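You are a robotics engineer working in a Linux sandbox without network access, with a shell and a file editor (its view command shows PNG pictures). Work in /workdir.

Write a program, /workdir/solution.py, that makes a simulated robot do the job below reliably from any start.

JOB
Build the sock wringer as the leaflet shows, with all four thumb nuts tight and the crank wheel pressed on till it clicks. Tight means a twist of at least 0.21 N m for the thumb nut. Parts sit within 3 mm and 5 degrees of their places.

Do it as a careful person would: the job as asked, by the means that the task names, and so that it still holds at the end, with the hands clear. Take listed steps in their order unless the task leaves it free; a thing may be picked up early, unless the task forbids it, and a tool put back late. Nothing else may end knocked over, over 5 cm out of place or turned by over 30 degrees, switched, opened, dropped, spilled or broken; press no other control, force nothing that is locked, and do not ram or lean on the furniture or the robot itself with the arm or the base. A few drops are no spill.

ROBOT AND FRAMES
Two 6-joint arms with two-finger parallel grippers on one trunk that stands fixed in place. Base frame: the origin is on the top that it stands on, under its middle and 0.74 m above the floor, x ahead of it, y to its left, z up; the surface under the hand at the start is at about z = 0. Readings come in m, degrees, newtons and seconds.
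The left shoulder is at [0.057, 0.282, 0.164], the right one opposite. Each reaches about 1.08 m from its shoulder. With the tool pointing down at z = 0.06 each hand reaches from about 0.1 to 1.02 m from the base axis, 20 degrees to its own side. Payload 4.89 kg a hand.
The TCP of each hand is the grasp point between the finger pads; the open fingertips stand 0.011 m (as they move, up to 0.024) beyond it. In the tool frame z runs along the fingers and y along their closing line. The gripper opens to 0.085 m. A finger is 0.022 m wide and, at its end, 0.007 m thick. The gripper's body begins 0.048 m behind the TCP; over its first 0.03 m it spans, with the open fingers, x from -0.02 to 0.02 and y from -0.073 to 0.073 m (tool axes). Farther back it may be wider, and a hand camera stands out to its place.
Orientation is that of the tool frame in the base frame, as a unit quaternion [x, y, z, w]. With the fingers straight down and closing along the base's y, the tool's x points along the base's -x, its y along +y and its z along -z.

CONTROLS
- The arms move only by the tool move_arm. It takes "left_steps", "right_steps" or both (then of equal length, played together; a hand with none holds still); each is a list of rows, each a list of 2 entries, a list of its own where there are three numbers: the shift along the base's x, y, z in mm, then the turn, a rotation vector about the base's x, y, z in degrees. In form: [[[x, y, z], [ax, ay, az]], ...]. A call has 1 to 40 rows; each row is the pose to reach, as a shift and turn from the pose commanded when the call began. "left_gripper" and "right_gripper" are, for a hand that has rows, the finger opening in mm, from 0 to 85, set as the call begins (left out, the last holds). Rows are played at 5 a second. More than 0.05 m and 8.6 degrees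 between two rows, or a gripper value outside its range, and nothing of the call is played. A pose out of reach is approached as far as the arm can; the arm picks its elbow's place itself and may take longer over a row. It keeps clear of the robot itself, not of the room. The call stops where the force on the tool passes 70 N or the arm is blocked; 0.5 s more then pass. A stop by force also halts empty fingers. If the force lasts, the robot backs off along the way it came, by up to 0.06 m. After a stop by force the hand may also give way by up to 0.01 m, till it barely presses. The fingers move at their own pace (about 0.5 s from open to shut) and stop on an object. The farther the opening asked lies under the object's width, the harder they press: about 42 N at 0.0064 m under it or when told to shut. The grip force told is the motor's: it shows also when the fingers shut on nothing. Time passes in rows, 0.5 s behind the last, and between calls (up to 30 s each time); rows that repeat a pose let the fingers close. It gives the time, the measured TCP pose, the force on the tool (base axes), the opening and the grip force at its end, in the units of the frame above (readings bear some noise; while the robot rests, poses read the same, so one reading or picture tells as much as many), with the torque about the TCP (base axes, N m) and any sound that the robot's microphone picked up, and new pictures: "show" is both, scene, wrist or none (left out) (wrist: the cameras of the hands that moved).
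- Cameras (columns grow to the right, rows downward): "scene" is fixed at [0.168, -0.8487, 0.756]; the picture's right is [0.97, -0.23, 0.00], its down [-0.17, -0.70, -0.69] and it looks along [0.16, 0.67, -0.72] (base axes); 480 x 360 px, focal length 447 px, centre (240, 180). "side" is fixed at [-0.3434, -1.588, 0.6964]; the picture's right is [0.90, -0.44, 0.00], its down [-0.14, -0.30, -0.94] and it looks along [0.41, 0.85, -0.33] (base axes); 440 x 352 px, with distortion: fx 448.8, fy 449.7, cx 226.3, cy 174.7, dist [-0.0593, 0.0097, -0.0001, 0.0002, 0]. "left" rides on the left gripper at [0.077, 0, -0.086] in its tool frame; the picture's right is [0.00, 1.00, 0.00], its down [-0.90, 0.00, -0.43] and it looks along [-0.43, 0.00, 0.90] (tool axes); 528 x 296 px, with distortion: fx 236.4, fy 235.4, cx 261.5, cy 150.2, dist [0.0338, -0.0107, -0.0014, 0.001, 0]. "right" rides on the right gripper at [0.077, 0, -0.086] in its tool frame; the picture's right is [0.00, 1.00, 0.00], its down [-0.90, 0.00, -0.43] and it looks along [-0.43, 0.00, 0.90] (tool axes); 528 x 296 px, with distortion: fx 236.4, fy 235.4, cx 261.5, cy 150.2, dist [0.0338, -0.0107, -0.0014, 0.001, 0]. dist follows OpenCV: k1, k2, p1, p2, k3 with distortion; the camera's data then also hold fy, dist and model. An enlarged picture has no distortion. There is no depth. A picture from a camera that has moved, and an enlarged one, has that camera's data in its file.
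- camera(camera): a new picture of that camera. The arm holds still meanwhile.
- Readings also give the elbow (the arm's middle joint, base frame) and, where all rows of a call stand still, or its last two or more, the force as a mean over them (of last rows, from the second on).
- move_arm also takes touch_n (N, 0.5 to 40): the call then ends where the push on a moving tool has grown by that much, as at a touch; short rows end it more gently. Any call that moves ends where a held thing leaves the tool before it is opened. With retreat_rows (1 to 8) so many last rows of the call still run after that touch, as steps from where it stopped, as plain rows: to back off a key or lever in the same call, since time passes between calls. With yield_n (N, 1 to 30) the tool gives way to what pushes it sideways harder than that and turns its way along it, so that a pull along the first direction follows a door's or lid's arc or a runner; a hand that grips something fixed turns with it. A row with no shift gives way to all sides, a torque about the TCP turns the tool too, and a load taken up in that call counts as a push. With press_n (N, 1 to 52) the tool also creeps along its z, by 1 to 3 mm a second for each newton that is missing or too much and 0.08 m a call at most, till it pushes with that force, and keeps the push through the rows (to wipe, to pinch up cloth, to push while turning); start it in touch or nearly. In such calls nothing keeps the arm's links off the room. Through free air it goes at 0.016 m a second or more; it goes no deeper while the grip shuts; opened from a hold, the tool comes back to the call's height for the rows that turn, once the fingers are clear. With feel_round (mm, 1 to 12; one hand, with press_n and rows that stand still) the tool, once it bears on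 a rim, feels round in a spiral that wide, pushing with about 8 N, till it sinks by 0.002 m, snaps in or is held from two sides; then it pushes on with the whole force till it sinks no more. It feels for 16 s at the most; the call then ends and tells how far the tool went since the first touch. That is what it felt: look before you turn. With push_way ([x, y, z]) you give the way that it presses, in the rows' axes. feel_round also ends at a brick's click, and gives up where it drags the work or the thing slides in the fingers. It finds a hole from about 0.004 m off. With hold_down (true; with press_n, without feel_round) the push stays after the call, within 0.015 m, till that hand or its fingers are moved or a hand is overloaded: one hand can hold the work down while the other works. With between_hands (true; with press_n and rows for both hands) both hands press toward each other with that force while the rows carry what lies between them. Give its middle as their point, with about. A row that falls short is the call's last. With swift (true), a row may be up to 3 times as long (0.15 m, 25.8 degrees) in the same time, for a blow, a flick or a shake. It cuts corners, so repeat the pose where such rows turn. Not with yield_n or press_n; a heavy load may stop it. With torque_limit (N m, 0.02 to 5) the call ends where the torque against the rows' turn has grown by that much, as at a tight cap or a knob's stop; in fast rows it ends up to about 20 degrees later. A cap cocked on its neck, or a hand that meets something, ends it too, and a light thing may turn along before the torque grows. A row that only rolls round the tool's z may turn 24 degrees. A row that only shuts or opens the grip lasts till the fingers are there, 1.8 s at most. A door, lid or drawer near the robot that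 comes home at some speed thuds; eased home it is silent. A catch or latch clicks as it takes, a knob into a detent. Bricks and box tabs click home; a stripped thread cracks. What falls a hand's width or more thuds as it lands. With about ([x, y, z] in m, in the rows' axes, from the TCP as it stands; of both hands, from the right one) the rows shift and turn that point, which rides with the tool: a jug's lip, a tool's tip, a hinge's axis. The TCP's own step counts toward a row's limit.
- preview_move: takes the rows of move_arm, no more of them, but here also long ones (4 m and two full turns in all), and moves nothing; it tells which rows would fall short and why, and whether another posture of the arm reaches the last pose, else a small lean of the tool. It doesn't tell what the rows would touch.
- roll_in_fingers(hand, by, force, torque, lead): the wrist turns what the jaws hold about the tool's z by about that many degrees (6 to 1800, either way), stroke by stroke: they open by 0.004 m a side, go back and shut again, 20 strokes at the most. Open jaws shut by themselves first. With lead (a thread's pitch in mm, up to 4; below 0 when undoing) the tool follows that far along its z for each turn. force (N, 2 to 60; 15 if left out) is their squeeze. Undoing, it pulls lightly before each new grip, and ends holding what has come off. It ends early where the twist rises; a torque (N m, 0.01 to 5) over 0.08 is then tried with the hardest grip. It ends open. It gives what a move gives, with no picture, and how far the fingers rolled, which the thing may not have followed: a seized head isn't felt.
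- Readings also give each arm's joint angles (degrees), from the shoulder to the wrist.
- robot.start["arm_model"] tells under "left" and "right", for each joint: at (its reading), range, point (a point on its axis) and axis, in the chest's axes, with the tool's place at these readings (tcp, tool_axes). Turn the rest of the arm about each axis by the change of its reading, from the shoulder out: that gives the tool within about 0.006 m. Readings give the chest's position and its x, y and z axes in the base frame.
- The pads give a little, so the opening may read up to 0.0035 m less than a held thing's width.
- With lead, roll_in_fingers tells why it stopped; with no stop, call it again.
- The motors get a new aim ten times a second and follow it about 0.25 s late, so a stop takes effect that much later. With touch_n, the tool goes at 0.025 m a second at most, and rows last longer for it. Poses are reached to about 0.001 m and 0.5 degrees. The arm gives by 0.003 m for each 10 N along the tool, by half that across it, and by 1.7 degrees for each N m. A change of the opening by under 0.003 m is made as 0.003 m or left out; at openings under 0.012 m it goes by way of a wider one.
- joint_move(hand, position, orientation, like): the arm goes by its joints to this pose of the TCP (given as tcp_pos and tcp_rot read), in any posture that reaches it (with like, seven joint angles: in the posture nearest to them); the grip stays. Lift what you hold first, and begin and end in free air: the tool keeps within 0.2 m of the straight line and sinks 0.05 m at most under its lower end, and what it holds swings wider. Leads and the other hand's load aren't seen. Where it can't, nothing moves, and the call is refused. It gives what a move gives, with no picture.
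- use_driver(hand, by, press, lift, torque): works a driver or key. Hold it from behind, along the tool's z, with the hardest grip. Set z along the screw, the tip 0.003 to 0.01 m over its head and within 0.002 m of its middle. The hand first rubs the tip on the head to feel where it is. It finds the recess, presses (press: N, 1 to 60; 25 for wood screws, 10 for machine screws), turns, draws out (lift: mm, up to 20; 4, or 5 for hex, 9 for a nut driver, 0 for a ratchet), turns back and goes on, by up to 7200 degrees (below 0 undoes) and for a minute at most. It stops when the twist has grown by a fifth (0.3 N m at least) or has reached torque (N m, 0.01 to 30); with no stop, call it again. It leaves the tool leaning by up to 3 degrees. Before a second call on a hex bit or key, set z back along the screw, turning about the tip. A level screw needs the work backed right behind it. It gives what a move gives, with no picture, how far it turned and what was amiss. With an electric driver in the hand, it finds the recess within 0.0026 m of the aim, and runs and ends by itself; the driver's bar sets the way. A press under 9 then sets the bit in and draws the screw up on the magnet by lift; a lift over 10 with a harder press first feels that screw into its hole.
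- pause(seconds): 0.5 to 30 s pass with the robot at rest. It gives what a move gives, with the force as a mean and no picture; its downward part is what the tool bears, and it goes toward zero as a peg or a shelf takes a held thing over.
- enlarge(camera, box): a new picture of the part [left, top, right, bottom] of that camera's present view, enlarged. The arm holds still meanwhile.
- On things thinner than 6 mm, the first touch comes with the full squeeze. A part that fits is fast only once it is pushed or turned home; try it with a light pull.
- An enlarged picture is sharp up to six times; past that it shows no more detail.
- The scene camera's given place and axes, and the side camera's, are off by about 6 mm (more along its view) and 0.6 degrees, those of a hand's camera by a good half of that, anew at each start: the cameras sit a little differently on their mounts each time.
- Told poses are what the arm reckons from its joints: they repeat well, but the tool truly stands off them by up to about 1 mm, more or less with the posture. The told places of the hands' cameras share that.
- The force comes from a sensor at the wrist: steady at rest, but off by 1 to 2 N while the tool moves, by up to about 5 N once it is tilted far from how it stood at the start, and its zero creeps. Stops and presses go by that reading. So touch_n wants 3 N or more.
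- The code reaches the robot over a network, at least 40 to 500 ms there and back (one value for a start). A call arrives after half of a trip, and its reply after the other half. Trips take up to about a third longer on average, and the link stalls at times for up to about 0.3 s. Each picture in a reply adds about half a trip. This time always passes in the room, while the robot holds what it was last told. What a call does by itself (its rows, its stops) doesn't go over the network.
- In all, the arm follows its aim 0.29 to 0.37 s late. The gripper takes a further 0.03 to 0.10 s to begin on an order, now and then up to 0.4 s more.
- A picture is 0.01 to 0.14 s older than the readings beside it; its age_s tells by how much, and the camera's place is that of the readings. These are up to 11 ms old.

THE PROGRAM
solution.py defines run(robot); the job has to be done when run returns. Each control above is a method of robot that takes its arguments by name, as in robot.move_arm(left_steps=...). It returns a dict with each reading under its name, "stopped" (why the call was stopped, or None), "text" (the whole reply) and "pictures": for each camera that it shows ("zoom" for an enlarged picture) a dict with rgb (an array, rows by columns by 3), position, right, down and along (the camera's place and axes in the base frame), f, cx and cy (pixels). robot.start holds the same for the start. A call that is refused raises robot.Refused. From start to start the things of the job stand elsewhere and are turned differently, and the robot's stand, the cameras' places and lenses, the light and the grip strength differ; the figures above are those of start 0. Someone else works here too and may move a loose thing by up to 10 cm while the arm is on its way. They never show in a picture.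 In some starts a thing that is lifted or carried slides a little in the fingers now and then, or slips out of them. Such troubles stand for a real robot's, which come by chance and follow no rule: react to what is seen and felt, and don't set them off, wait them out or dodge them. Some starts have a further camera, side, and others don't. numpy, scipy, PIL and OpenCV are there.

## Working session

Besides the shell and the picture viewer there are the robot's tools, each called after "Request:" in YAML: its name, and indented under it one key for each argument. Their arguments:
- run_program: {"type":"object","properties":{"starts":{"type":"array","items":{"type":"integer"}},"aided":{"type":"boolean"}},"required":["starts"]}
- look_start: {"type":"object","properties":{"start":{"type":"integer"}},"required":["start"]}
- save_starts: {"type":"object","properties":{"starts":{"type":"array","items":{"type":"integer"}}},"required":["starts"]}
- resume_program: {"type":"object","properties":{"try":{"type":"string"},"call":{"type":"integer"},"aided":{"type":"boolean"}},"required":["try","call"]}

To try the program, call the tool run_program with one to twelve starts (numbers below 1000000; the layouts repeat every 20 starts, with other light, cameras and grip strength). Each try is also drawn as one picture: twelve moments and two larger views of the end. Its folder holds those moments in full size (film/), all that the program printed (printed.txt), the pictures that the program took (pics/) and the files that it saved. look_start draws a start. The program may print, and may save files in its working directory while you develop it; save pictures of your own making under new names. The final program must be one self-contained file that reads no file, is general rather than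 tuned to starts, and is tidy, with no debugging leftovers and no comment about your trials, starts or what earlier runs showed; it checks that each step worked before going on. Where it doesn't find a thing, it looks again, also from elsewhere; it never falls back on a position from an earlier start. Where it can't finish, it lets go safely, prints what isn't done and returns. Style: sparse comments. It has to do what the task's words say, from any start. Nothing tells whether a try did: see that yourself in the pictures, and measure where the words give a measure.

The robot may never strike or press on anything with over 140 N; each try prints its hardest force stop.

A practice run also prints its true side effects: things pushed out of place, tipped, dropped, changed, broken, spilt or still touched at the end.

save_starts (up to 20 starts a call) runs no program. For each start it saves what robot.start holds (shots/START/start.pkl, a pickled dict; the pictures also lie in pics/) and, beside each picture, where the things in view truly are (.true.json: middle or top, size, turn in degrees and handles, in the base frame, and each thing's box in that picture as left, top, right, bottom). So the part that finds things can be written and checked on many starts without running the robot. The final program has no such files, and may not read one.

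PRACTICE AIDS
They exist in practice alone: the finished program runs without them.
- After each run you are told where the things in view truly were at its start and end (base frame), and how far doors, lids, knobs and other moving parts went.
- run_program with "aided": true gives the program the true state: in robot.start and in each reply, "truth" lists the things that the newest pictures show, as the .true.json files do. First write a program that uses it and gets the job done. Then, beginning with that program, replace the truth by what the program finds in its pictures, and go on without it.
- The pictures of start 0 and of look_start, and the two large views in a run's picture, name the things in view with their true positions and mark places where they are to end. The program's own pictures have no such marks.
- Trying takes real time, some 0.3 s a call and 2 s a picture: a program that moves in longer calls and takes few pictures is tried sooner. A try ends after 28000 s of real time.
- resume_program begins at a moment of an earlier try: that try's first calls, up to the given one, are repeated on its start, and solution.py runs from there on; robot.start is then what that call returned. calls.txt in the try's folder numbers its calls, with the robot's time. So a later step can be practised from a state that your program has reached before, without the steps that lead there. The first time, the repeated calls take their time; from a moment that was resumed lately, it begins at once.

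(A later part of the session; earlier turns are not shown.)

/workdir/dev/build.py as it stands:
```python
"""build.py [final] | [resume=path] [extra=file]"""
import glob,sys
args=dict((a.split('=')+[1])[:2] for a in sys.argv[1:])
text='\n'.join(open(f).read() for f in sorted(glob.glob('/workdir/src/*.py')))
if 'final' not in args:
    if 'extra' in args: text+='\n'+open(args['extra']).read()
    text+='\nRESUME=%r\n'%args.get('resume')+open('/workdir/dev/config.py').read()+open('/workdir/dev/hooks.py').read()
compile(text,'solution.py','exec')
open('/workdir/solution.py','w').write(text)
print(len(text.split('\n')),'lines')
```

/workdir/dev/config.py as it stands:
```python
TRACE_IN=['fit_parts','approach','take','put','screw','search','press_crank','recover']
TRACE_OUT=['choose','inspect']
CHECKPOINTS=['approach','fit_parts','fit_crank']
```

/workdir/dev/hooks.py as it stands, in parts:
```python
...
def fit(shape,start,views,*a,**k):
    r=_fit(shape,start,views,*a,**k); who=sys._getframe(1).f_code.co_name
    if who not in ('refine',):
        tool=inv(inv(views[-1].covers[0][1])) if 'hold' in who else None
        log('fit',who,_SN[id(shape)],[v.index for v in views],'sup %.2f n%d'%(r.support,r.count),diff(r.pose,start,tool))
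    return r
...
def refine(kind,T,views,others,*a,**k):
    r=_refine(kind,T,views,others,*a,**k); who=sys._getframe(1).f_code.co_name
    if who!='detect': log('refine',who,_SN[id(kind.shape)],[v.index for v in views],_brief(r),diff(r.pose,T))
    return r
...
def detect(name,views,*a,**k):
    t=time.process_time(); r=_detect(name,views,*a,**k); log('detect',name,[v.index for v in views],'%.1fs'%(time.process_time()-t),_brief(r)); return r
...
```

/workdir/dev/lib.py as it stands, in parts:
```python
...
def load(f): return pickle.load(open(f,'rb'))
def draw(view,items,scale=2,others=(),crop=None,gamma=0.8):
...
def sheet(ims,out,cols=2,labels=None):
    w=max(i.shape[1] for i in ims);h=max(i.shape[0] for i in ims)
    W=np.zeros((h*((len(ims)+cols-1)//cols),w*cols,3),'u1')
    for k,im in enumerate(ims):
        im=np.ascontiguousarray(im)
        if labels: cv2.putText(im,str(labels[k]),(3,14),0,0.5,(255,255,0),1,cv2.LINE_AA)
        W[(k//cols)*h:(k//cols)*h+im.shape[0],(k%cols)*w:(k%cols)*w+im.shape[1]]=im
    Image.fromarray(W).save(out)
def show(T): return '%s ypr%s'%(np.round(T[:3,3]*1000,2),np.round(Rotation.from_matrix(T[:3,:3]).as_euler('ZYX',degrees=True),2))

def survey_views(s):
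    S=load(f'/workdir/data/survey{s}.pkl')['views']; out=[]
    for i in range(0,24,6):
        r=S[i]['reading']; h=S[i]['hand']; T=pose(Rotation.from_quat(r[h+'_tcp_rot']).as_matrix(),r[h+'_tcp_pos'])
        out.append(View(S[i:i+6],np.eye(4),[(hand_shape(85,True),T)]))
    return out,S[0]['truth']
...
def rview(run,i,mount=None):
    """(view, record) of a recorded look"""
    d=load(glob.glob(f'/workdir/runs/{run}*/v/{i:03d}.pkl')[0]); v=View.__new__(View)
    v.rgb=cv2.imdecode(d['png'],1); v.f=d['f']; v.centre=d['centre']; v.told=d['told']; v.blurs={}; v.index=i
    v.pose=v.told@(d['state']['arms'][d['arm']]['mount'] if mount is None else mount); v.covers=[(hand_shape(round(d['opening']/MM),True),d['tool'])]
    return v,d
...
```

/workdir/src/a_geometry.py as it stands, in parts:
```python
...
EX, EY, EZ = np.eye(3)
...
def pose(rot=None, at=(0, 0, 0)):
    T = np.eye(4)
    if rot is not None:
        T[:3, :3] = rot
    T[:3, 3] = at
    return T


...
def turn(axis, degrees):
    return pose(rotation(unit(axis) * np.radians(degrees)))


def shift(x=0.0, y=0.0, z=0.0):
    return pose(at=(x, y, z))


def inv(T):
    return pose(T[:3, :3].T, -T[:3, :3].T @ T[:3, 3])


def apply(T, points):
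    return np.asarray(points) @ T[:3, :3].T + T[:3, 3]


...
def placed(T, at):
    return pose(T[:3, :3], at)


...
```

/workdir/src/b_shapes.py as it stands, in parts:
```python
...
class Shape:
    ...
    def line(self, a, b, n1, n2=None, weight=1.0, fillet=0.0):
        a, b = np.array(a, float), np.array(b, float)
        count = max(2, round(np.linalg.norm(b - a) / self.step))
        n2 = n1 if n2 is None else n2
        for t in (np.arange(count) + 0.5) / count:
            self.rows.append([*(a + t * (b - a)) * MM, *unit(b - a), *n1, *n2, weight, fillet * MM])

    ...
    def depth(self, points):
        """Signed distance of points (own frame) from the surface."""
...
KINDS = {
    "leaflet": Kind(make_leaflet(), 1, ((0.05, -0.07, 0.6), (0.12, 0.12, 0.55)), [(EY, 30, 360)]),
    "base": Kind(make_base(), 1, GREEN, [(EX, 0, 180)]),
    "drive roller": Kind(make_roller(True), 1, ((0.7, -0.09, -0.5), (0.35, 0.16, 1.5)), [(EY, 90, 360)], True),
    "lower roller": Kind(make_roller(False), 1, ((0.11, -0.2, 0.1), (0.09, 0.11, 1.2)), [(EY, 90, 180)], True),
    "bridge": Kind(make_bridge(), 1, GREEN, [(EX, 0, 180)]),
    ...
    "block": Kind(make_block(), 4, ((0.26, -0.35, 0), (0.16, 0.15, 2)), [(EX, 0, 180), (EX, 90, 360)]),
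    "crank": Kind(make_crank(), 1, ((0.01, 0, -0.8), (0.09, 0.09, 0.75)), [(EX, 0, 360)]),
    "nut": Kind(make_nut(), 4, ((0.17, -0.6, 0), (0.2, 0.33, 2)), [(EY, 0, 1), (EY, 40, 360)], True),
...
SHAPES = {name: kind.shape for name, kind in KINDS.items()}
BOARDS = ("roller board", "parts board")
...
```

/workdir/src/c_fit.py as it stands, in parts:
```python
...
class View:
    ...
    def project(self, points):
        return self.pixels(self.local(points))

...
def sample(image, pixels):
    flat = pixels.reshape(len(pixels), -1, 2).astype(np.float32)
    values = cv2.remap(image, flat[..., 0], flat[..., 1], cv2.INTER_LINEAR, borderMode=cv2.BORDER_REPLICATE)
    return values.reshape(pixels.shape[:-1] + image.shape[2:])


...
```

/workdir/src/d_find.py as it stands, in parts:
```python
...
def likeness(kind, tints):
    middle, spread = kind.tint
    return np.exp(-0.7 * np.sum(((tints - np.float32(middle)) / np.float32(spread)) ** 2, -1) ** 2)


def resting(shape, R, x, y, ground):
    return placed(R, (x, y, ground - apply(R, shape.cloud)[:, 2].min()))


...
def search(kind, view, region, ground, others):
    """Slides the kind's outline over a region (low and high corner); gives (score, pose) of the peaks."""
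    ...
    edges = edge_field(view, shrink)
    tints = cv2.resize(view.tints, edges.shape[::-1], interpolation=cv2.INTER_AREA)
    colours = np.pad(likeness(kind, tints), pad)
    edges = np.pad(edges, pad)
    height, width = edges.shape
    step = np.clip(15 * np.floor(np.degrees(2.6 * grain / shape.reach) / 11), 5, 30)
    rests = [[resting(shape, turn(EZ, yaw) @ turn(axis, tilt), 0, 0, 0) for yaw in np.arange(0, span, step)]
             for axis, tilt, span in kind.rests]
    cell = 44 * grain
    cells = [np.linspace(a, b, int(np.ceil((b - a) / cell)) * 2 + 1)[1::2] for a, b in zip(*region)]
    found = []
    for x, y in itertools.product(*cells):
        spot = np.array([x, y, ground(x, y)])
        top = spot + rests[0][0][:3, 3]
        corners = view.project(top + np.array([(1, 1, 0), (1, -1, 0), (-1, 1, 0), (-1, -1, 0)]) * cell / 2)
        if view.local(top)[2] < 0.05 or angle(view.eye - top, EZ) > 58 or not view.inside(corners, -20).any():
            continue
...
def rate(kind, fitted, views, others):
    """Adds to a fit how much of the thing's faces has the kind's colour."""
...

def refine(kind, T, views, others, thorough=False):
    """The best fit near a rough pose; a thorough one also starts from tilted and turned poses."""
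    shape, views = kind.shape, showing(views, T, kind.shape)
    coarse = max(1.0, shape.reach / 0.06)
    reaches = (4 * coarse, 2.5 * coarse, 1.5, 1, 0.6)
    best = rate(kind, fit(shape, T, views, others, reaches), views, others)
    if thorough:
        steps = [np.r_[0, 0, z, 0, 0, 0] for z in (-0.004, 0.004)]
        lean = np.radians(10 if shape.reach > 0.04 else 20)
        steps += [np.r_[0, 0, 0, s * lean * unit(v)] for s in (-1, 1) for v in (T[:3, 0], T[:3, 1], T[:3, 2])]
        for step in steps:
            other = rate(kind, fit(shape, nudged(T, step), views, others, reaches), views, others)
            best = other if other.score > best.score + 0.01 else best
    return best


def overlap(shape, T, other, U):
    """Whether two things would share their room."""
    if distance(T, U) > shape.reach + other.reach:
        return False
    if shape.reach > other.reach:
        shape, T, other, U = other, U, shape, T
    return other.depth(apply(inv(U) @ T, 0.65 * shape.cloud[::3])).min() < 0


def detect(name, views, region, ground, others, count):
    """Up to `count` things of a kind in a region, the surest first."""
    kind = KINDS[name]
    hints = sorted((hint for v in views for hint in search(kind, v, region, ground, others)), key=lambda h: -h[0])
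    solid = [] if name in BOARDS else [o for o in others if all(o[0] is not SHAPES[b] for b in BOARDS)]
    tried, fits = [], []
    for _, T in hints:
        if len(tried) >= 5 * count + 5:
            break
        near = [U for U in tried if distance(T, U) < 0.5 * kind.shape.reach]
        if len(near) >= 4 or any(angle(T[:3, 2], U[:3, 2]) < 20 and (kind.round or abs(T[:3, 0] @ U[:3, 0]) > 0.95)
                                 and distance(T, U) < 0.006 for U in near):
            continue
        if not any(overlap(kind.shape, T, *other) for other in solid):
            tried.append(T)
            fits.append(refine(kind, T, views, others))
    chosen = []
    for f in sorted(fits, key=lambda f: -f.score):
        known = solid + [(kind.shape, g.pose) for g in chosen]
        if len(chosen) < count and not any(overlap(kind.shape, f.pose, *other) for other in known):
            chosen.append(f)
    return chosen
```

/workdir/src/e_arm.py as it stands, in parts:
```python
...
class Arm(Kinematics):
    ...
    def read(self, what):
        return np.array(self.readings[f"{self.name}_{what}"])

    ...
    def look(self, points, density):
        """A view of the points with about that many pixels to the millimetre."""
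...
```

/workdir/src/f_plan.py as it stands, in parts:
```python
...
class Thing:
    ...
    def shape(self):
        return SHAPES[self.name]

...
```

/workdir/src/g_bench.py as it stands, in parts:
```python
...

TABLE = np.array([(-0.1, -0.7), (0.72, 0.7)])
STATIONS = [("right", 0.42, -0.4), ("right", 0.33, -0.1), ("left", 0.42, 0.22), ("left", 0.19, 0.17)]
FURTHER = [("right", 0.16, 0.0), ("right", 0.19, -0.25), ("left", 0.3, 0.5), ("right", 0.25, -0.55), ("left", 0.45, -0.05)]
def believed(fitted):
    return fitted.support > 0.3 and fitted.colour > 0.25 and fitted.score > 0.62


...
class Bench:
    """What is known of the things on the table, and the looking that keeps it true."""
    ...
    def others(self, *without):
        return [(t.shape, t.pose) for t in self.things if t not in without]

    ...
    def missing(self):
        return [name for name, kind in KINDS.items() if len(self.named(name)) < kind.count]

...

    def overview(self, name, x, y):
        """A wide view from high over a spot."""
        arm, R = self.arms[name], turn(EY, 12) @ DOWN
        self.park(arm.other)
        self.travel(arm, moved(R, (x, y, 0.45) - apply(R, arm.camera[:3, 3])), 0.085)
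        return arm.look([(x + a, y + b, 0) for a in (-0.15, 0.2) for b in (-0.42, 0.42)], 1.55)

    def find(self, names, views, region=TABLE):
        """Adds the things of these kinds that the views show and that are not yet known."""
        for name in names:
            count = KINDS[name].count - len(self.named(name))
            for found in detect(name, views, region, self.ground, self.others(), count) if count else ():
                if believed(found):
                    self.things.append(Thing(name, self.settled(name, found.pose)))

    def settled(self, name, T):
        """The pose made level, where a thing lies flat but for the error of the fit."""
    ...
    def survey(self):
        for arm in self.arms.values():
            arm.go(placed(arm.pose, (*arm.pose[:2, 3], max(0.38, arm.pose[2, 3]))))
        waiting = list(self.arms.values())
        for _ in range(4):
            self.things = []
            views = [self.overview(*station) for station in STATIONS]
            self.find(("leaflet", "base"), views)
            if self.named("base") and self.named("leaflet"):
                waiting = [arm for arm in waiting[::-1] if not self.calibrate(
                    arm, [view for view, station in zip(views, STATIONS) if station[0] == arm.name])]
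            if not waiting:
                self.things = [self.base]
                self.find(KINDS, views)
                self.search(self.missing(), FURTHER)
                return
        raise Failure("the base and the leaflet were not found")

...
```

View /workdir/pics/a.png

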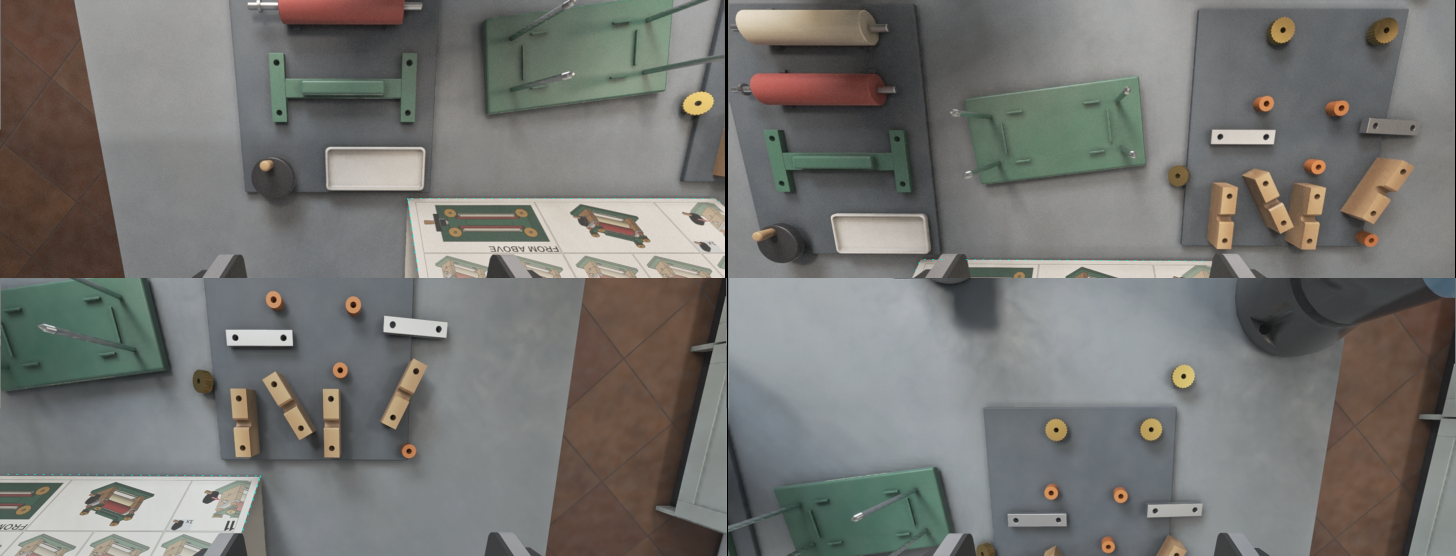

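```bash
cd /workdir; python3 - <<'E'
p='src/g_bench.py'; s=open(p).read()
s=s.replace('''TABLE = np.array([(-0.1, -0.7), (0.72, 0.7)])
''','''TABLE = np.array([(-0.1, -0.7), (0.62, 0.7)])
FAR_SIDE = np.array([(0.5, -0.45), (0.7, 0.45)])
''')
s=s.replace('''            self.find(("leaflet", "base"), views)
''','''            self.find(["leaflet"], views, FAR_SIDE)
            self.find(["base"], views)
''')
s=s.replace('''                self.things = [self.base]
                self.find(KINDS, views)
''','''                self.find(self.missing(), views)
''')
open(p,'w').write(s)
E
cat > dev/t13.py <<'E'
exec(open('/workdir/dev/lib.py').read())
for s in map(int,sys.argv[1:]):
    vs,truth=survey_views(s); B=Bench.__new__(Bench); B.things=[]; line=[]; t0=time.time()
    for name,kind in KINDS.items():
        t=time.time()
        F=detect(name,vs,FAR_SIDE if name=='leaflet' else TABLE,B.ground,B.others(),kind.count)
        for f in F:
            if believed(f): B.things.append(Thing(name,B.settled(name,f.pose)))
        line.append(name[:6]+':'+','.join('%s%d/%d'%('' if believed(f) else '!!',f.support*100,f.colour*100) for f in F))
    print(s,'%.0fs'%(time.time()-t0),' '.join(line),'MISSING',B.missing(),flush=True)
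    pickle.dump([(t.name,t.pose) for t in B.things],open(f'data/scene{s}.pkl','wb'))
    sheet([cv2.resize(draw(v,B.others(),1,B.others()),None,fx=.5,fy=.5,interpolation=cv2.INTER_AREA) for v in vs],f'pics/d{s}.png',2)
E
(python3 dev/t13.py 0 2 4 6 8 10 12 14 16 18 > /tmp/a.txt &  python3 dev/t13.py 1 3 5 7 9 11 13 15 17 19 > /tmp/b.txt; wait); sort -n /tmp/a.txt /tmp/b.txt
```

```text
0 53s leafle:!!17/54 base:41/87 drive :49/95 lower :59/85 bridge:72/94 tray:79/80 roller:52/71 parts :40/63 block:46/87,44/87,40/88,36/92 crank:76/80 nut:80/99,52/96,51/93,48/88 spring:56/75,40/80,34/83,38/69 plate:51/92,43/94 MISSING ['leaflet']
1 54s leafle:!!18/66 base:44/89 drive :61/95 lower :60/77 bridge:52/93 tray:75/83 roller:50/75 parts :46/74 block:71/96,55/87,49/90,44/92 crank:54/80 nut:75/91,70/97,66/96,59/96 spring:84/64,75/74,54/86,34/71 plate:63/95,58/94 MISSING ['leaflet']
2 51s leafle:53/64 base:38/86 drive :46/90 lower :69/78 bridge:44/92 tray:79/85 roller:58/84 parts :47/82 block:71/82,51/89,46/79,47/78 crank:56/85 nut:71/80,46/69,37/68,37/66 spring:75/90,56/84,39/58,37/55 plate:48/84,38/87 MISSING []
3 52s leafle:!!20/73 base:44/87 drive :69/97 lower :52/76 bridge:70/94 tray:78/85 roller:39/69 parts :52/62 block:61/93,54/96,57/85,34/91 crank:68/80 nut:70/97,61/88,43/88,43/80 spring:50/87,41/87,45/72,39/78 plate:63/91,61/88 MISSING ['leaflet']
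4 51s leafle:!!20/30 base:52/92 drive :51/92 lower :73/73 bridge:64/92 tray:78/77 roller:66/62 parts :68/65 block:66/85,48/96,46/90,46/81 crank:!!28/96 nut:78/84,72/85,67/79,65/83 spring:80/81,51/82,44/84,53/64 plate:40/96,47/79 MISSING ['leaflet', 'crank']
5 53s leafle:!!24/24 base:40/81 drive :77/97 lower :82/81 bridge:76/94 tray:78/79 roller:47/73 parts :43/66 block:71/91,58/90,59/87,53/80 crank:!!25/97 nut:80/99,48/83,50/74,44/80 spring:54/68,44/61,51/40,51/33 plate:60/75,!!24/98 MISSING ['leaflet', 'crank', 'plate']
6 54s leafle:!!22/63 base:33/86 drive :71/98 lower :75/87 bridge:67/96 tray:82/86 roller:46/77 parts :32/74 block:73/96,68/97,65/99,52/94 crank:63/86 nut:79/99,53/80,43/89,41/85 spring:63/80,60/85,52/68,43/79 plate:58/91,53/84 MISSING ['leaflet']
7 54s leafle:!!10/61 base:35/89 drive :53/96 lower :44/87 bridge:42/82 tray:71/81 roller:44/66 parts :51/68 block:66/87,62/84,52/89,46/86 crank:42/79 nut:48/86,48/82,47/82,43/56 spring:63/73,48/71,50/66,47/72 plate:57/95,60/88 MISSING ['leaflet']
8 56s leafle:!!20/34 base:31/89 drive :61/97 lower :61/97 bridge:44/91 tray:78/90 roller:51/73 parts :42/71 block:47/82,41/79,39/74,32/77 crank:65/87 nut:80/99,43/66,43/66,38/65 spring:51/61,39/71,46/52,40/51 plate:36/91,32/91 MISSING ['leaflet']
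9 53s leafle:61/60 base:49/87 drive :48/84 lower :51/65 bridge:51/88 tray:80/65 roller:59/56 parts :62/56 block:45/84,50/73,44/82,39/84 crank:74/82 nut:68/85,54/83,41/66,44/58 spring:46/74,53/59,38/62,44/49 plate:43/90,30/90 MISSING []
10 54s leafle:!!19/79 base:49/93 drive :72/97 lower :54/82 bridge:52/90 tray:62/80 roller:39/70 parts :38/70 block:58/97,53/93,49/95,43/97 crank:48/75 nut:82/99,60/86,48/94,51/84 spring:56/78,51/77,51/71,36/80 plate:64/95,61/95 MISSING ['leaflet']
11 55s leafle:!!16/65 base:34/79 drive :58/97 lower :66/88 bridge:52/94 tray:79/84 roller:48/70 parts :43/71 block:60/95,55/91,49/95,42/77 crank:46/87 nut:76/97,68/94,70/89,56/90 spring:75/87,45/87,41/91,31/66 plate:46/93,44/88 MISSING ['leaflet']
12 53s leafle:57/59 base:38/85 drive :37/88 lower :53/61 bridge:44/83 tray:60/84 roller:58/65 parts :39/74 block:59/94,59/90,57/91,55/82 crank:75/83 nut:77/75,50/95,49/91,!!88/7 spring:87/67,51/74,58/60,55/64 plate:56/94,41/93 MISSING ['nut']
13 54s leafle:!!17/36 base:52/90 drive :61/96 lower :69/78 bridge:46/83 tray:69/85 roller:53/74 parts :61/71 block:70/96,58/97,56/97,34/96 crank:66/82 nut:80/99,59/98,60/96,58/95 spring:59/85,55/82,61/71,42/84 plate:54/95,56/90 MISSING ['leaflet']
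14 54s leafle:!!21/35 base:45/86 drive :63/94 lower :41/80 bridge:40/90 tray:59/94 roller:38/84 parts :42/94 block:62/95,51/75,39/90,41/83 crank:64/84 nut:80/93,81/45,51/68,49/71 spring:45/67,53/46,38/69,39/62 plate:55/89,35/99 MISSING ['leaflet']
15 53s leafle:32/74 base:39/86 drive :61/97 lower :60/82 bridge:57/93 tray:71/87 roller:57/71 parts :47/77 block:80/97,64/92,64/77 crank:57/82 nut:76/94,54/91,50/90,48/86 spring:59/78,53/70,45/78,45/73 plate:66/95,40/99 MISSING ['block']
16 53s leafle:!!19/33 base:38/83 drive :49/96 lower :53/79 bridge:48/83 tray:55/79 roller:45/69 parts :62/80 block:55/80,46/87,58/62,36/60 crank:60/77 nut:78/95,51/73,46/73,45/72 spring:60/64,44/71,43/68,39/72 plate:62/89,40/96 MISSING ['leaflet']
17 53s leafle:!!20/33 base:52/80 drive :65/95 lower :69/75 bridge:54/92 tray:81/80 roller:49/65 parts :62/68 block:74/88,65/88,67/83,37/80 crank:67/87 nut:48/95,46/95,44/89,!!20/32 spring:67/59,48/57,39/70,45/51 plate:56/88,50/94 MISSING ['leaflet', 'nut']
18 48s leafle:!!20/51 base:46/78 drive :66/97 lower :58/75 bridge:72/93 tray:78/76 roller:63/64 parts :65/65 block:77/88,75/87,74/85,49/88 crank:!!26/97 nut:81/99,65/97,78/68,45/90 spring:51/93,41/71,55/48,55/39 plate:69/94,38/98 MISSING ['leaflet', 'crank']
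19 50s leafle:57/58 base:35/91 drive :43/94 lower :50/71 bridge:57/91 tray:66/80 roller:51/64 parts :37/68 block:56/95,59/86,53/87,36/93 crank:!!21/91 nut:78/93,50/71,47/63,42/66 spring:78/86,58/78,51/73,48/75 plate:63/89,60/84 MISSING ['crank']
```

```bash
cd /workdir; cat > dev/t14.py <<'E'
exec(open('/workdir/dev/lib.py').read())
ims=[];lab=[]
for s in (4,5,10,18,19,7):
    vs,truth=survey_views(s); B=Bench.__new__(Bench); B.things=[Thing(*t) for t in load(f'data/scene{s}.pkl') if t[0] in BOARDS]
    f=detect('crank',vs,np.array([(0.35,-0.65),(0.56,-0.2)]),B.ground,[],1)[0]
    g=refine(KINDS['crank'],f.pose,vs,[],True)
    print(s,f.support,g.support,show(g.pose))
    for v in vs[2:]:
        c=v.project(g.pose[:3,3]).astype(int); im=draw(v,[(SHAPES['crank'],g.pose)],2)
        im=np.pad(im,((150,150),(150,150),(0,0))); c=np.clip(c,0,None)*2+150
        ims.append(im[c[1]-120:c[1]+120,c[0]-120:c[0]+120]); lab.append(s)
sheet(ims,'pics/a.png',6,lab)
E
python3 dev/t14.py
```

```text
4 0.3361589388598795 0.3661534930293802 [ 528.34 -418.08   17.05] ypr[-40.66  26.58   4.65]
5 0.30644937851449866 0.327088111807706 [ 371.61 -576.51   13.68] ypr[-52.32  -2.15 -11.01]
10 0.4798196500210251 0.506211495615938 [ 496.43 -587.07   17.46] ypr[-60.86  27.16  15.78]
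18 0.1775736087018422 0.17634114733684833 [ 341.01 -380.18   22.07] ypr[81.21  1.68  1.17]
19 0.31576643693835454 0.31085279804780885 [ 472.25 -477.72   17.86] ypr[39.78  6.33  0.65]
7 0.386437530838361 0.6284926765371608 [ 487.76 -545.84   36.67] ypr[133.41  -0.1   -0.51]
```

View /workdir/pics/a.png

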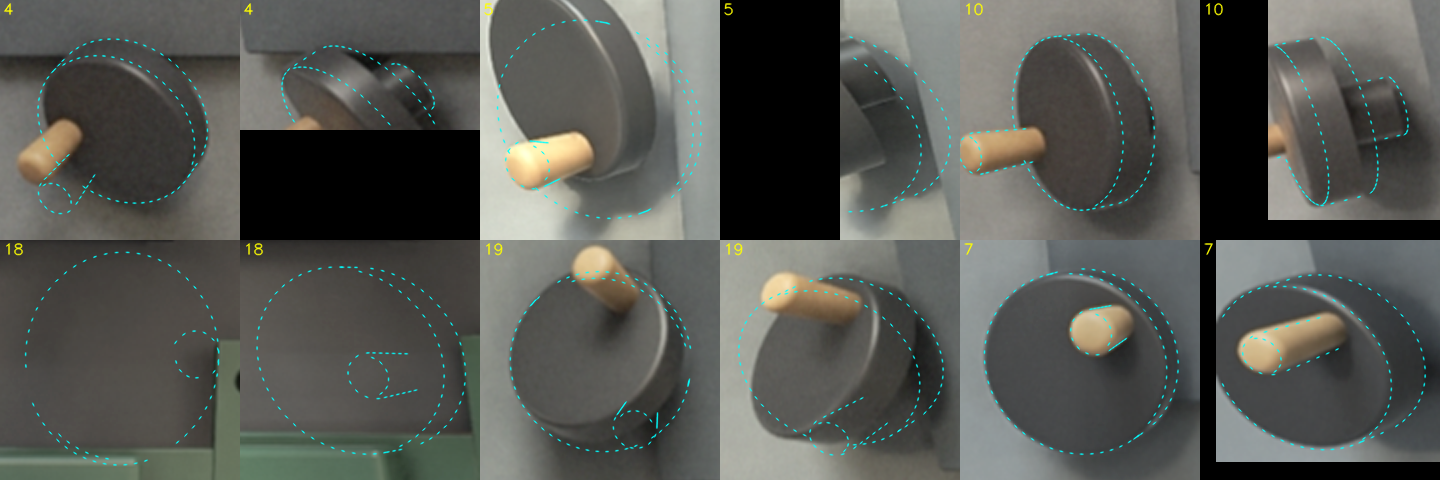

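```bash
cd /workdir; python3 - <<'E'
p='src/b_shapes.py'; s=open(p).read()
s=s.replace('''(0.09, 0.09, 0.75)), [(EX, 0, 360)]),''','''(0.09, 0.09, 0.75)), [(EX, 0, 360), (EY, 36, 360)]),''')
open(p,'w').write(s)
p='src/d_find.py'; s=open(p).read()
s=s.replace("cell = 44 * grain","cell = min(44 * grain, 0.15)")
s=s.replace('''def refine(kind, T, views, others, thorough=False):''','''def spun(T, views):
    """The crank's pose, turned about its axis till its handle lies where the views show wood."""
    turns = [T @ turn(EZ, a) for a in range(0, 360, 6)]
    handles = np.array([apply(U, [(0.018, 0, z) for z in (0.01, 0.015, 0.02, 0.025)]) for U in turns])
    wood = sum(likeness(KINDS["block"], sample(v.tints, v.project(handles))).sum(1) for v in views)
    return turns[np.argmax(ndimage.gaussian_filter1d(wood, 1.5, mode="wrap"))] if views else T


def refine(kind, T, views, others, thorough=False):''')
s=s.replace('''    best = rate(kind, fit(shape, T, views, others, reaches), views, others)
    if thorough:''','''    if kind is KINDS["crank"]:
        T = spun(fit(shape, spun(T, views), views, others, reaches), views)
    best = rate(kind, fit(shape, T, views, others, reaches), views, others)
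    if thorough:''')
s=s.replace('''        if len(chosen) < count and not any(overlap(kind.shape, f.pose, *other) for other in known):
            chosen.append(f)''','''        if len(chosen) < count and not any(overlap(kind.shape, f.pose, *other) for other in known):
            chosen.append(f if f.support > 0.5 else refine(kind, f.pose, views, others, thorough=True))''')
open(p,'w').write(s)
p='src/g_bench.py'; s=open(p).read()
s=s.replace("return fitted.support > 0.3 and fitted.colour > 0.25 and fitted.score > 0.62","return fitted.support > 0.3 and fitted.score > 0.62")
s=s.replace('''FAR_SIDE = np.array([(0.5, -0.45), (0.7, 0.45)])
''','''FAR_SIDE = np.array([(0.5, -0.3), (0.75, 0.3)])
''')
s=s.replace('''            views = [self.overview(*station) for station in STATIONS]
            self.find(["leaflet"], views, FAR_SIDE)
''','''            ahead = self.overview("right", 0.5, -0.05, 0.55, 0.5)
            views = [self.overview(*station) for station in STATIONS]
            self.find(["leaflet"], [ahead], FAR_SIDE)
''')
s=s.replace('''    def overview(self, name, x, y):''','''    def overview(self, name, x, y, z=0.45, density=1.55):''')
s=s.replace("(x, y, 0.45) - apply","(x, y, z) - apply")
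s=s.replace('''return arm.look([(x + a, y + b, 0) for a in (-0.15, 0.2) for b in (-0.42, 0.42)], 1.55)''','''return arm.look([(x + a * z, y + b * z, 0) for a in (-0.33, 0.45 if density > 1 else 1) for b in (-0.93, 0.93)], density)''')
open(p,'w').write(s)
E
python3 dev/t14.py; python3 dev/build.py
```

```text
1860 linesTraceback (most recent call last):
  File "/workdir/dev/t14.py", line 5, in <module>
    f=detect('crank',vs,np.array([(0.35,-0.65),(0.56,-0.2)]),B.ground,[],1)[0]
      ~~~~~~^^^^^^^^^^^^^^^^^^^^^^^^^^^^^^^^^^^^^^^^^^^^^^^^^^^^^^^^^^^^^^^
  File "/workdir/src/d_find.py", line 142, in detect
    fits.append(refine(kind, T, views, others))
                ~~~~~~^^^^^^^^^^^^^^^^^^^^^^^^
  File "/workdir/src/d_find.py", line 106, in refine
    T = spun(fit(shape, spun(T, views), views, others, reaches), views)
  File "/workdir/src/d_find.py", line 94, in spun
    turns = [T @ turn(EZ, a) for a in range(0, 360, 6)]
             ~~^~~~~~~~~~~~~
ValueError: matmul: Input operand 0 does not have enough dimensions (has 0, gufunc core with signature (n?,k),(k,m?)->(n?,m?) requires 1)
```

View /workdir/pics/a.png

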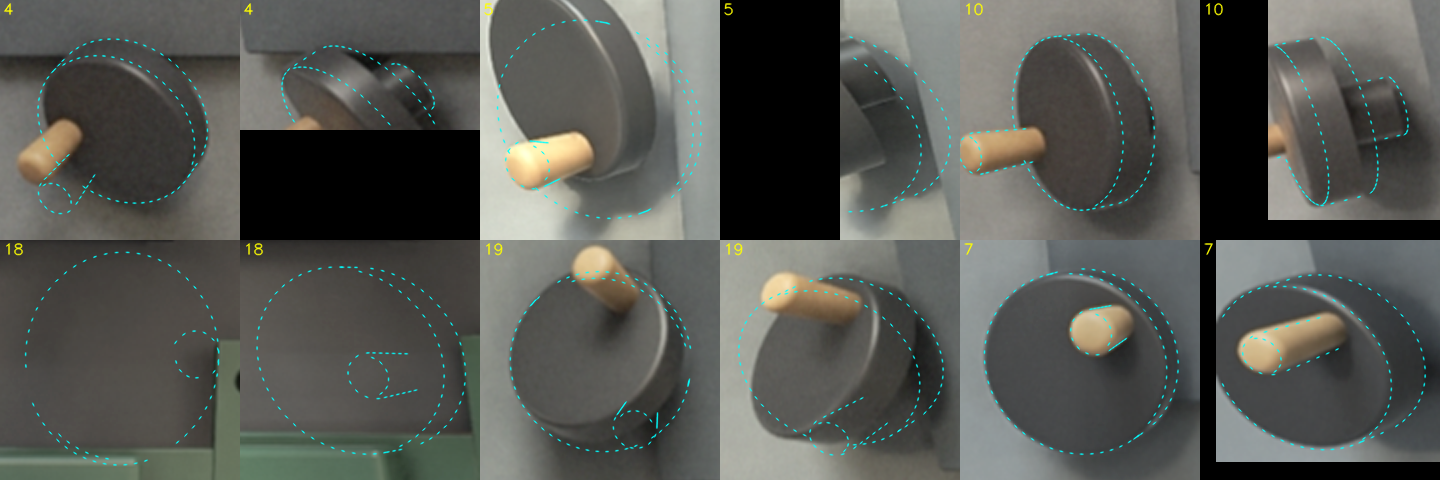

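Request:
run_program:
  starts: [0]

```text
start 0: the program ran to its end; ended at 101 s after 74 calls; force stops 0; side effects: none; picture: runs/013_start0/film.png
truly, at the start (base frame, m): wringer base middle [0.34, -0.141, 0.069], turned -83.0 degrees; bearing block middle [0.411, 0.268, 0.027], turned 64.0 degrees; rubber spring middle [0.31, 0.208, 0.016], turned 0.0 degrees; bearing block middle [0.445, 0.182, 0.027], turned -90.0 degrees; rubber spring middle [0.305, 0.116, 0.016], turned 79.0 degrees; bearing block middle [0.425, 0.131, 0.027], turned 120.0 degrees; rubber spring middle [0.382, 0.192, 0.016], turned 9.0 degrees; bearing block middle [0.445, 0.074, 0.027], turned -90.0 degrees; rubber spring middle [0.48, 0.279, 0.016], turned -107.0 degrees; keeper plate middle [0.332, 0.282, 0.013], turned -2.0 degrees; keeper plate middle [0.345, 0.095, 0.013], turned 0.0 degrees; lower roller middle [0.222, -0.425, 0.026], turned 180.0 degrees; drive roller middle [0.29, -0.433, 0.026], turned 180.0 degrees; top bridge middle [0.378, -0.425, 0.019], turned -90.0 degrees; drip tray middle [0.477, -0.385, 0.013], turned -90.0 degrees; thumb nut middle [0.223, 0.245, 0.016], turned -90.0 degrees
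truly, at the end (base frame, m): wringer base middle [0.34, -0.141, 0.069], turned -83.0 degrees; bearing block middle [0.411, 0.268, 0.027], turned 64.0 degrees; bearing block middle [0.445, 0.182, 0.027], turned -90.0 degrees; rubber spring middle [0.305, 0.116, 0.016], turned 79.0 degrees; bearing block middle [0.425, 0.131, 0.027], turned 120.0 degrees; rubber spring middle [0.382, 0.192, 0.016], turned 9.0 degrees; bearing block middle [0.445, 0.074, 0.027], turned -90.0 degrees; rubber spring middle [0.48, 0.279, 0.016], turned -107.0 degrees; keeper plate middle [0.332, 0.282, 0.013], turned -2.0 degrees; keeper plate middle [0.345, 0.095, 0.013], turned 0.0 degrees; lower roller middle [0.222, -0.425, 0.026], turned 180.0 degrees; drive roller middle [0.29, -0.433, 0.026], turned 180.0 degrees; top bridge middle [0.378, -0.425, 0.019], turned -90.0 degrees; drip tray middle [0.477, -0.385, 0.013], turned -90.0 degrees; thumb nut middle [0.223, 0.245, 0.016], turned -90.0 degrees; thumb nut middle [0.159, 0.284, 0.008], turned -2.0 degrees
CRASH ValueError('matmul: Input operand 0 does not have enough dimensions (has 0, gufunc core with signature (n?,k),(k,m?)->(n?,m?) requires 1)') turns = [T @ turn(EZ, a) for a in range(0, 360, 6)]
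calls 74 sim 100 real 185 cpu 61
```

```bash
cd /workdir; sed -i 's/T = spun(fit(shape, spun(T, views), views, others, reaches), views)/T = spun(fit(shape, spun(T, views), views, others, reaches).pose, views)/' src/d_find.py; python3 dev/t14.py; python3 dev/build.py; grep -v '^ *File\|^   ' runs/013_start0/log.txt | cut -c1-330 | head -30
```

```text
4 0.637220881301369 0.6336346823519569 [ 527.19 -417.33   19.71] ypr[-78.58  33.09 -14.78]
5 0.6019465954621486 0.7791001065207664 [ 361.04 -582.65   16.44] ypr[12.68 13.5  33.61]
10 0.714645004518615 0.713323176851302 [ 495.74 -585.31   21.76] ypr[-60.51  32.96  16.31]
18 0.2467332751817084 0.24768173351292028 [ 529.25 -532.45   15.33] ypr[-45.26  12.74  36.54]
19 0.5911559367567638 0.5916699507951734 [ 469.38 -478.55   20.51] ypr[139.25  12.12 -31.74]
7 0.6431771807626683 0.6467480089165353 [ 487.5  -545.84   36.96] ypr[133.19  -0.16  -0.01]
1860 lines
  37   36.0 detect leaflet [1] 0.4s [Fit(0.78/0.85 n30 [ 730.7 -149.6  135.6] ypr[178.6  27.6  24.3])]
  37   36.0 detect base [2, 3, 4, 5] 2.3s [Fit(0.56/0.89 n1196 [ 335.9 -140.9    1.8] ypr[97.1 -0.2 -0.2])]
  55   68.2 calibrate [6, 7, 8, 9, 4, 5] d[-1.79  0.71  0.36] r[-0.21  0.17 -0.13] Fit(0.47/0.00 n2133 [ 339.6 -140.7   -1.3] ypr[97.5  0.  -0. ]) [np.float64(0.37), np.float64(0.43), np.float64(0.51), np.float64(0.51), np.float64(0.54), np.float64(0.49)]
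  74   99.9 calibrate [10, 11, 12, 13, 2, 3] d[-1.07  1.63 -0.26] r[-0.14  0.   -0.64] Fit(0.43/0.00 n2195 [ 340.  -141.    -1.3] ypr[97.9  0.  -0. ]) [np.float64(0.36), np.float64(0.47), np.float64(0.53), np.float64(0.45), np.float64(0.4), np.float64(0.32)]
  74   99.9 detect drive roller [2, 3, 4, 5] 1.0s [Fit(0.52/0.96 n233 [ 291.9 -428.1   26.7] ypr[-168.8   85.   100.7])]
  74   99.9 detect lower roller [2, 3, 4, 5] 1.1s [Fit(0.57/0.85 n126 [ 222.  -436.8   21. ] ypr[  3.3  62.8 -86.2])]
  74   99.9 detect bridge [2, 3, 4, 5] 2.4s [Fit(0.56/0.93 n574 [ 379.7 -426.9   14.5] ypr[90.6  0.5  0.1])]
  74   99.9 detect tray [2, 3, 4, 5] 4.3s [Fit(0.58/0.87 n218 [ 475.3 -387.7   11.4] ypr[90.6 -0.2  3.7])]
  74   99.9 detect roller board [2, 3, 4, 5] 1.5s [Fit(0.58/0.66 n203 [ 351.6 -437.2    4.7] ypr[ 0.7  0.  -0.3])]
  74   99.9 detect parts board [2, 3, 4, 5] 1.5s [Fit(0.64/0.75 n129 [ 342.  -437.2    4.8] ypr[ 0.7  0.  -0.3])]
  74   99.9 detect block [2, 3, 4, 5] 9.2s [Fit(0.51/0.88 n250 [441.3 186.   20.9] ypr[ 0.  -0.9 -0.7]), Fit(0.48/0.86 n322 [421.4 134.   21.5] ypr[30.6 -0.8 -1.7]), Fit(0.51/0.94 n353 [404.6 268.9  25.4] ypr[154.7   0.3   0.7]), Fit(0.47/0.95 n366 [441.6  75.   24.7] ypr[ 0.3 -0.6 -0.3])]
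  74   99.9 Traceback (most recent call last):
ValueError: matmul: Input operand 0 does not have enough dimensions (has 0, gufunc core with signature (n?,k),(k,m?)->(n?,m?) requires 1)

  74   99.9 == checkpoint 74
```

View /workdir/pics/a.png

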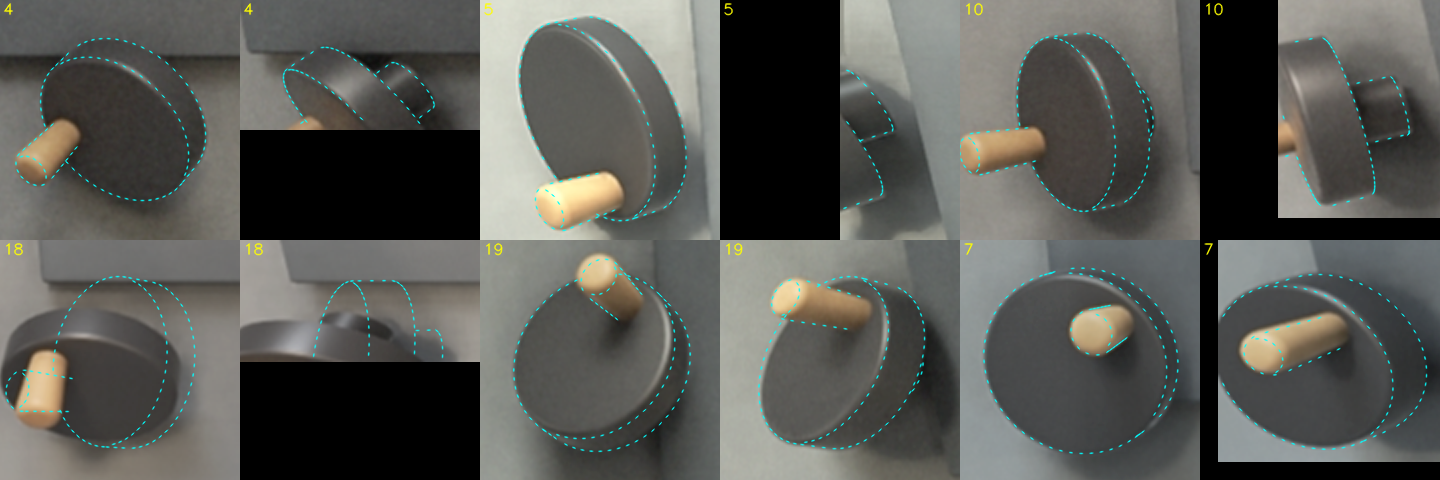

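```bash
cd /workdir; python3 - <<'E'
p='src/d_find.py'; s=open(p).read()
s=s.replace('''return placed(R, (x, y, ground - apply(R, shape.cloud)[:, 2].min()))''','''return placed(R, (x, y, ground - (shape.cloud @ R[2, :3]).min()))''')
s=s.replace('''    solid = [] if name in BOARDS else [o for o in others if all(o[0] is not SHAPES[b] for b in BOARDS)]
''','''    solid = [o for o in others if any(o[0] is SHAPES[b] for b in BOARDS) == (name in BOARDS)]
''')
s=s.replace("return other.depth(apply(inv(U) @ T, 0.65 * shape.cloud[::3])).min() < 0","return other.depth(apply(inv(U) @ T, 0.65 * shape.cloud[::2])).min() < 0")
open(p,'w').write(s)
E
cat > dev/t15.py <<'E'
exec(open('/workdir/dev/lib.py').read())
v=rview('013',1)[0]; print(v.rgb.shape,v.f)
H=search(KINDS['leaflet'],v,FAR_SIDE,lambda x,y:0,[]); 
for sc,T in sorted(H,key=lambda h:-h[0])[:6]: f=refine(KINDS['leaflet'],T,[v],[]); print(sc,show(T),f.support,f.colour,f.count,show(f.pose))
T=shift(.595,-.129,.1418)@turn(EY,31)
f=refine(KINDS['leaflet'],T,[v],[]); print(f.support,f.colour,f.count,show(f.pose))
sheet([draw(v,[(SHAPES['leaflet'],f.pose)],2)],'pics/a.png',1)
E
python3 dev/t15.py
```

```text
(559, 984, 3) 450.7
1.0763053 [ 584.48 -126.38  136.9 ] ypr[ 0. 30.  0.] 0.6077824165531185 0.7268531918525696 138 [ 588.22 -128.6   132.24] ypr[ 0.08 27.89 -0.01]
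0.93346024 [ 590.31 -149.66  136.9 ] ypr[ 0. 30.  0.] 0.6856449859958499 0.7262449860572815 141 [ 592.72 -140.43  119.58] ypr[-0.08 29.67 -0.22]
0.91860867 [584.55 -86.2  136.9 ] ypr[ 0. 30.  0.] 0.5064660930548136 0.6787503361701965 131 [586.16 -93.61 138.09] ypr[-0.04 27.08 -0.17]
0.897256 [584.6  -57.49 136.9 ] ypr[ 0. 30.  0.] 0.45618990521373065 0.647252082824707 135 [585.91 -55.97 138.51] ypr[ 0.06 27.04 -0.06]
0.88005924 [ 729.86 -151.32  136.9 ] ypr[180.  30.   0.] 0.7794657787385773 0.8522267937660217 30 [ 730.74 -149.61  135.58] ypr[178.61  27.62  24.34]
0.8591904 [ 729.84 -157.52  136.9 ] ypr[180.  30.   0.] 0.6405600622971697 0.8166957497596741 38 [ 729.94 -157.55  136.99] ypr[179.98  27.44   0.15]
0.5879668698071101 0.6587973237037659 127 [ 594.52 -130.35  145.94] ypr[ 0.47 30.67  0.78]
```

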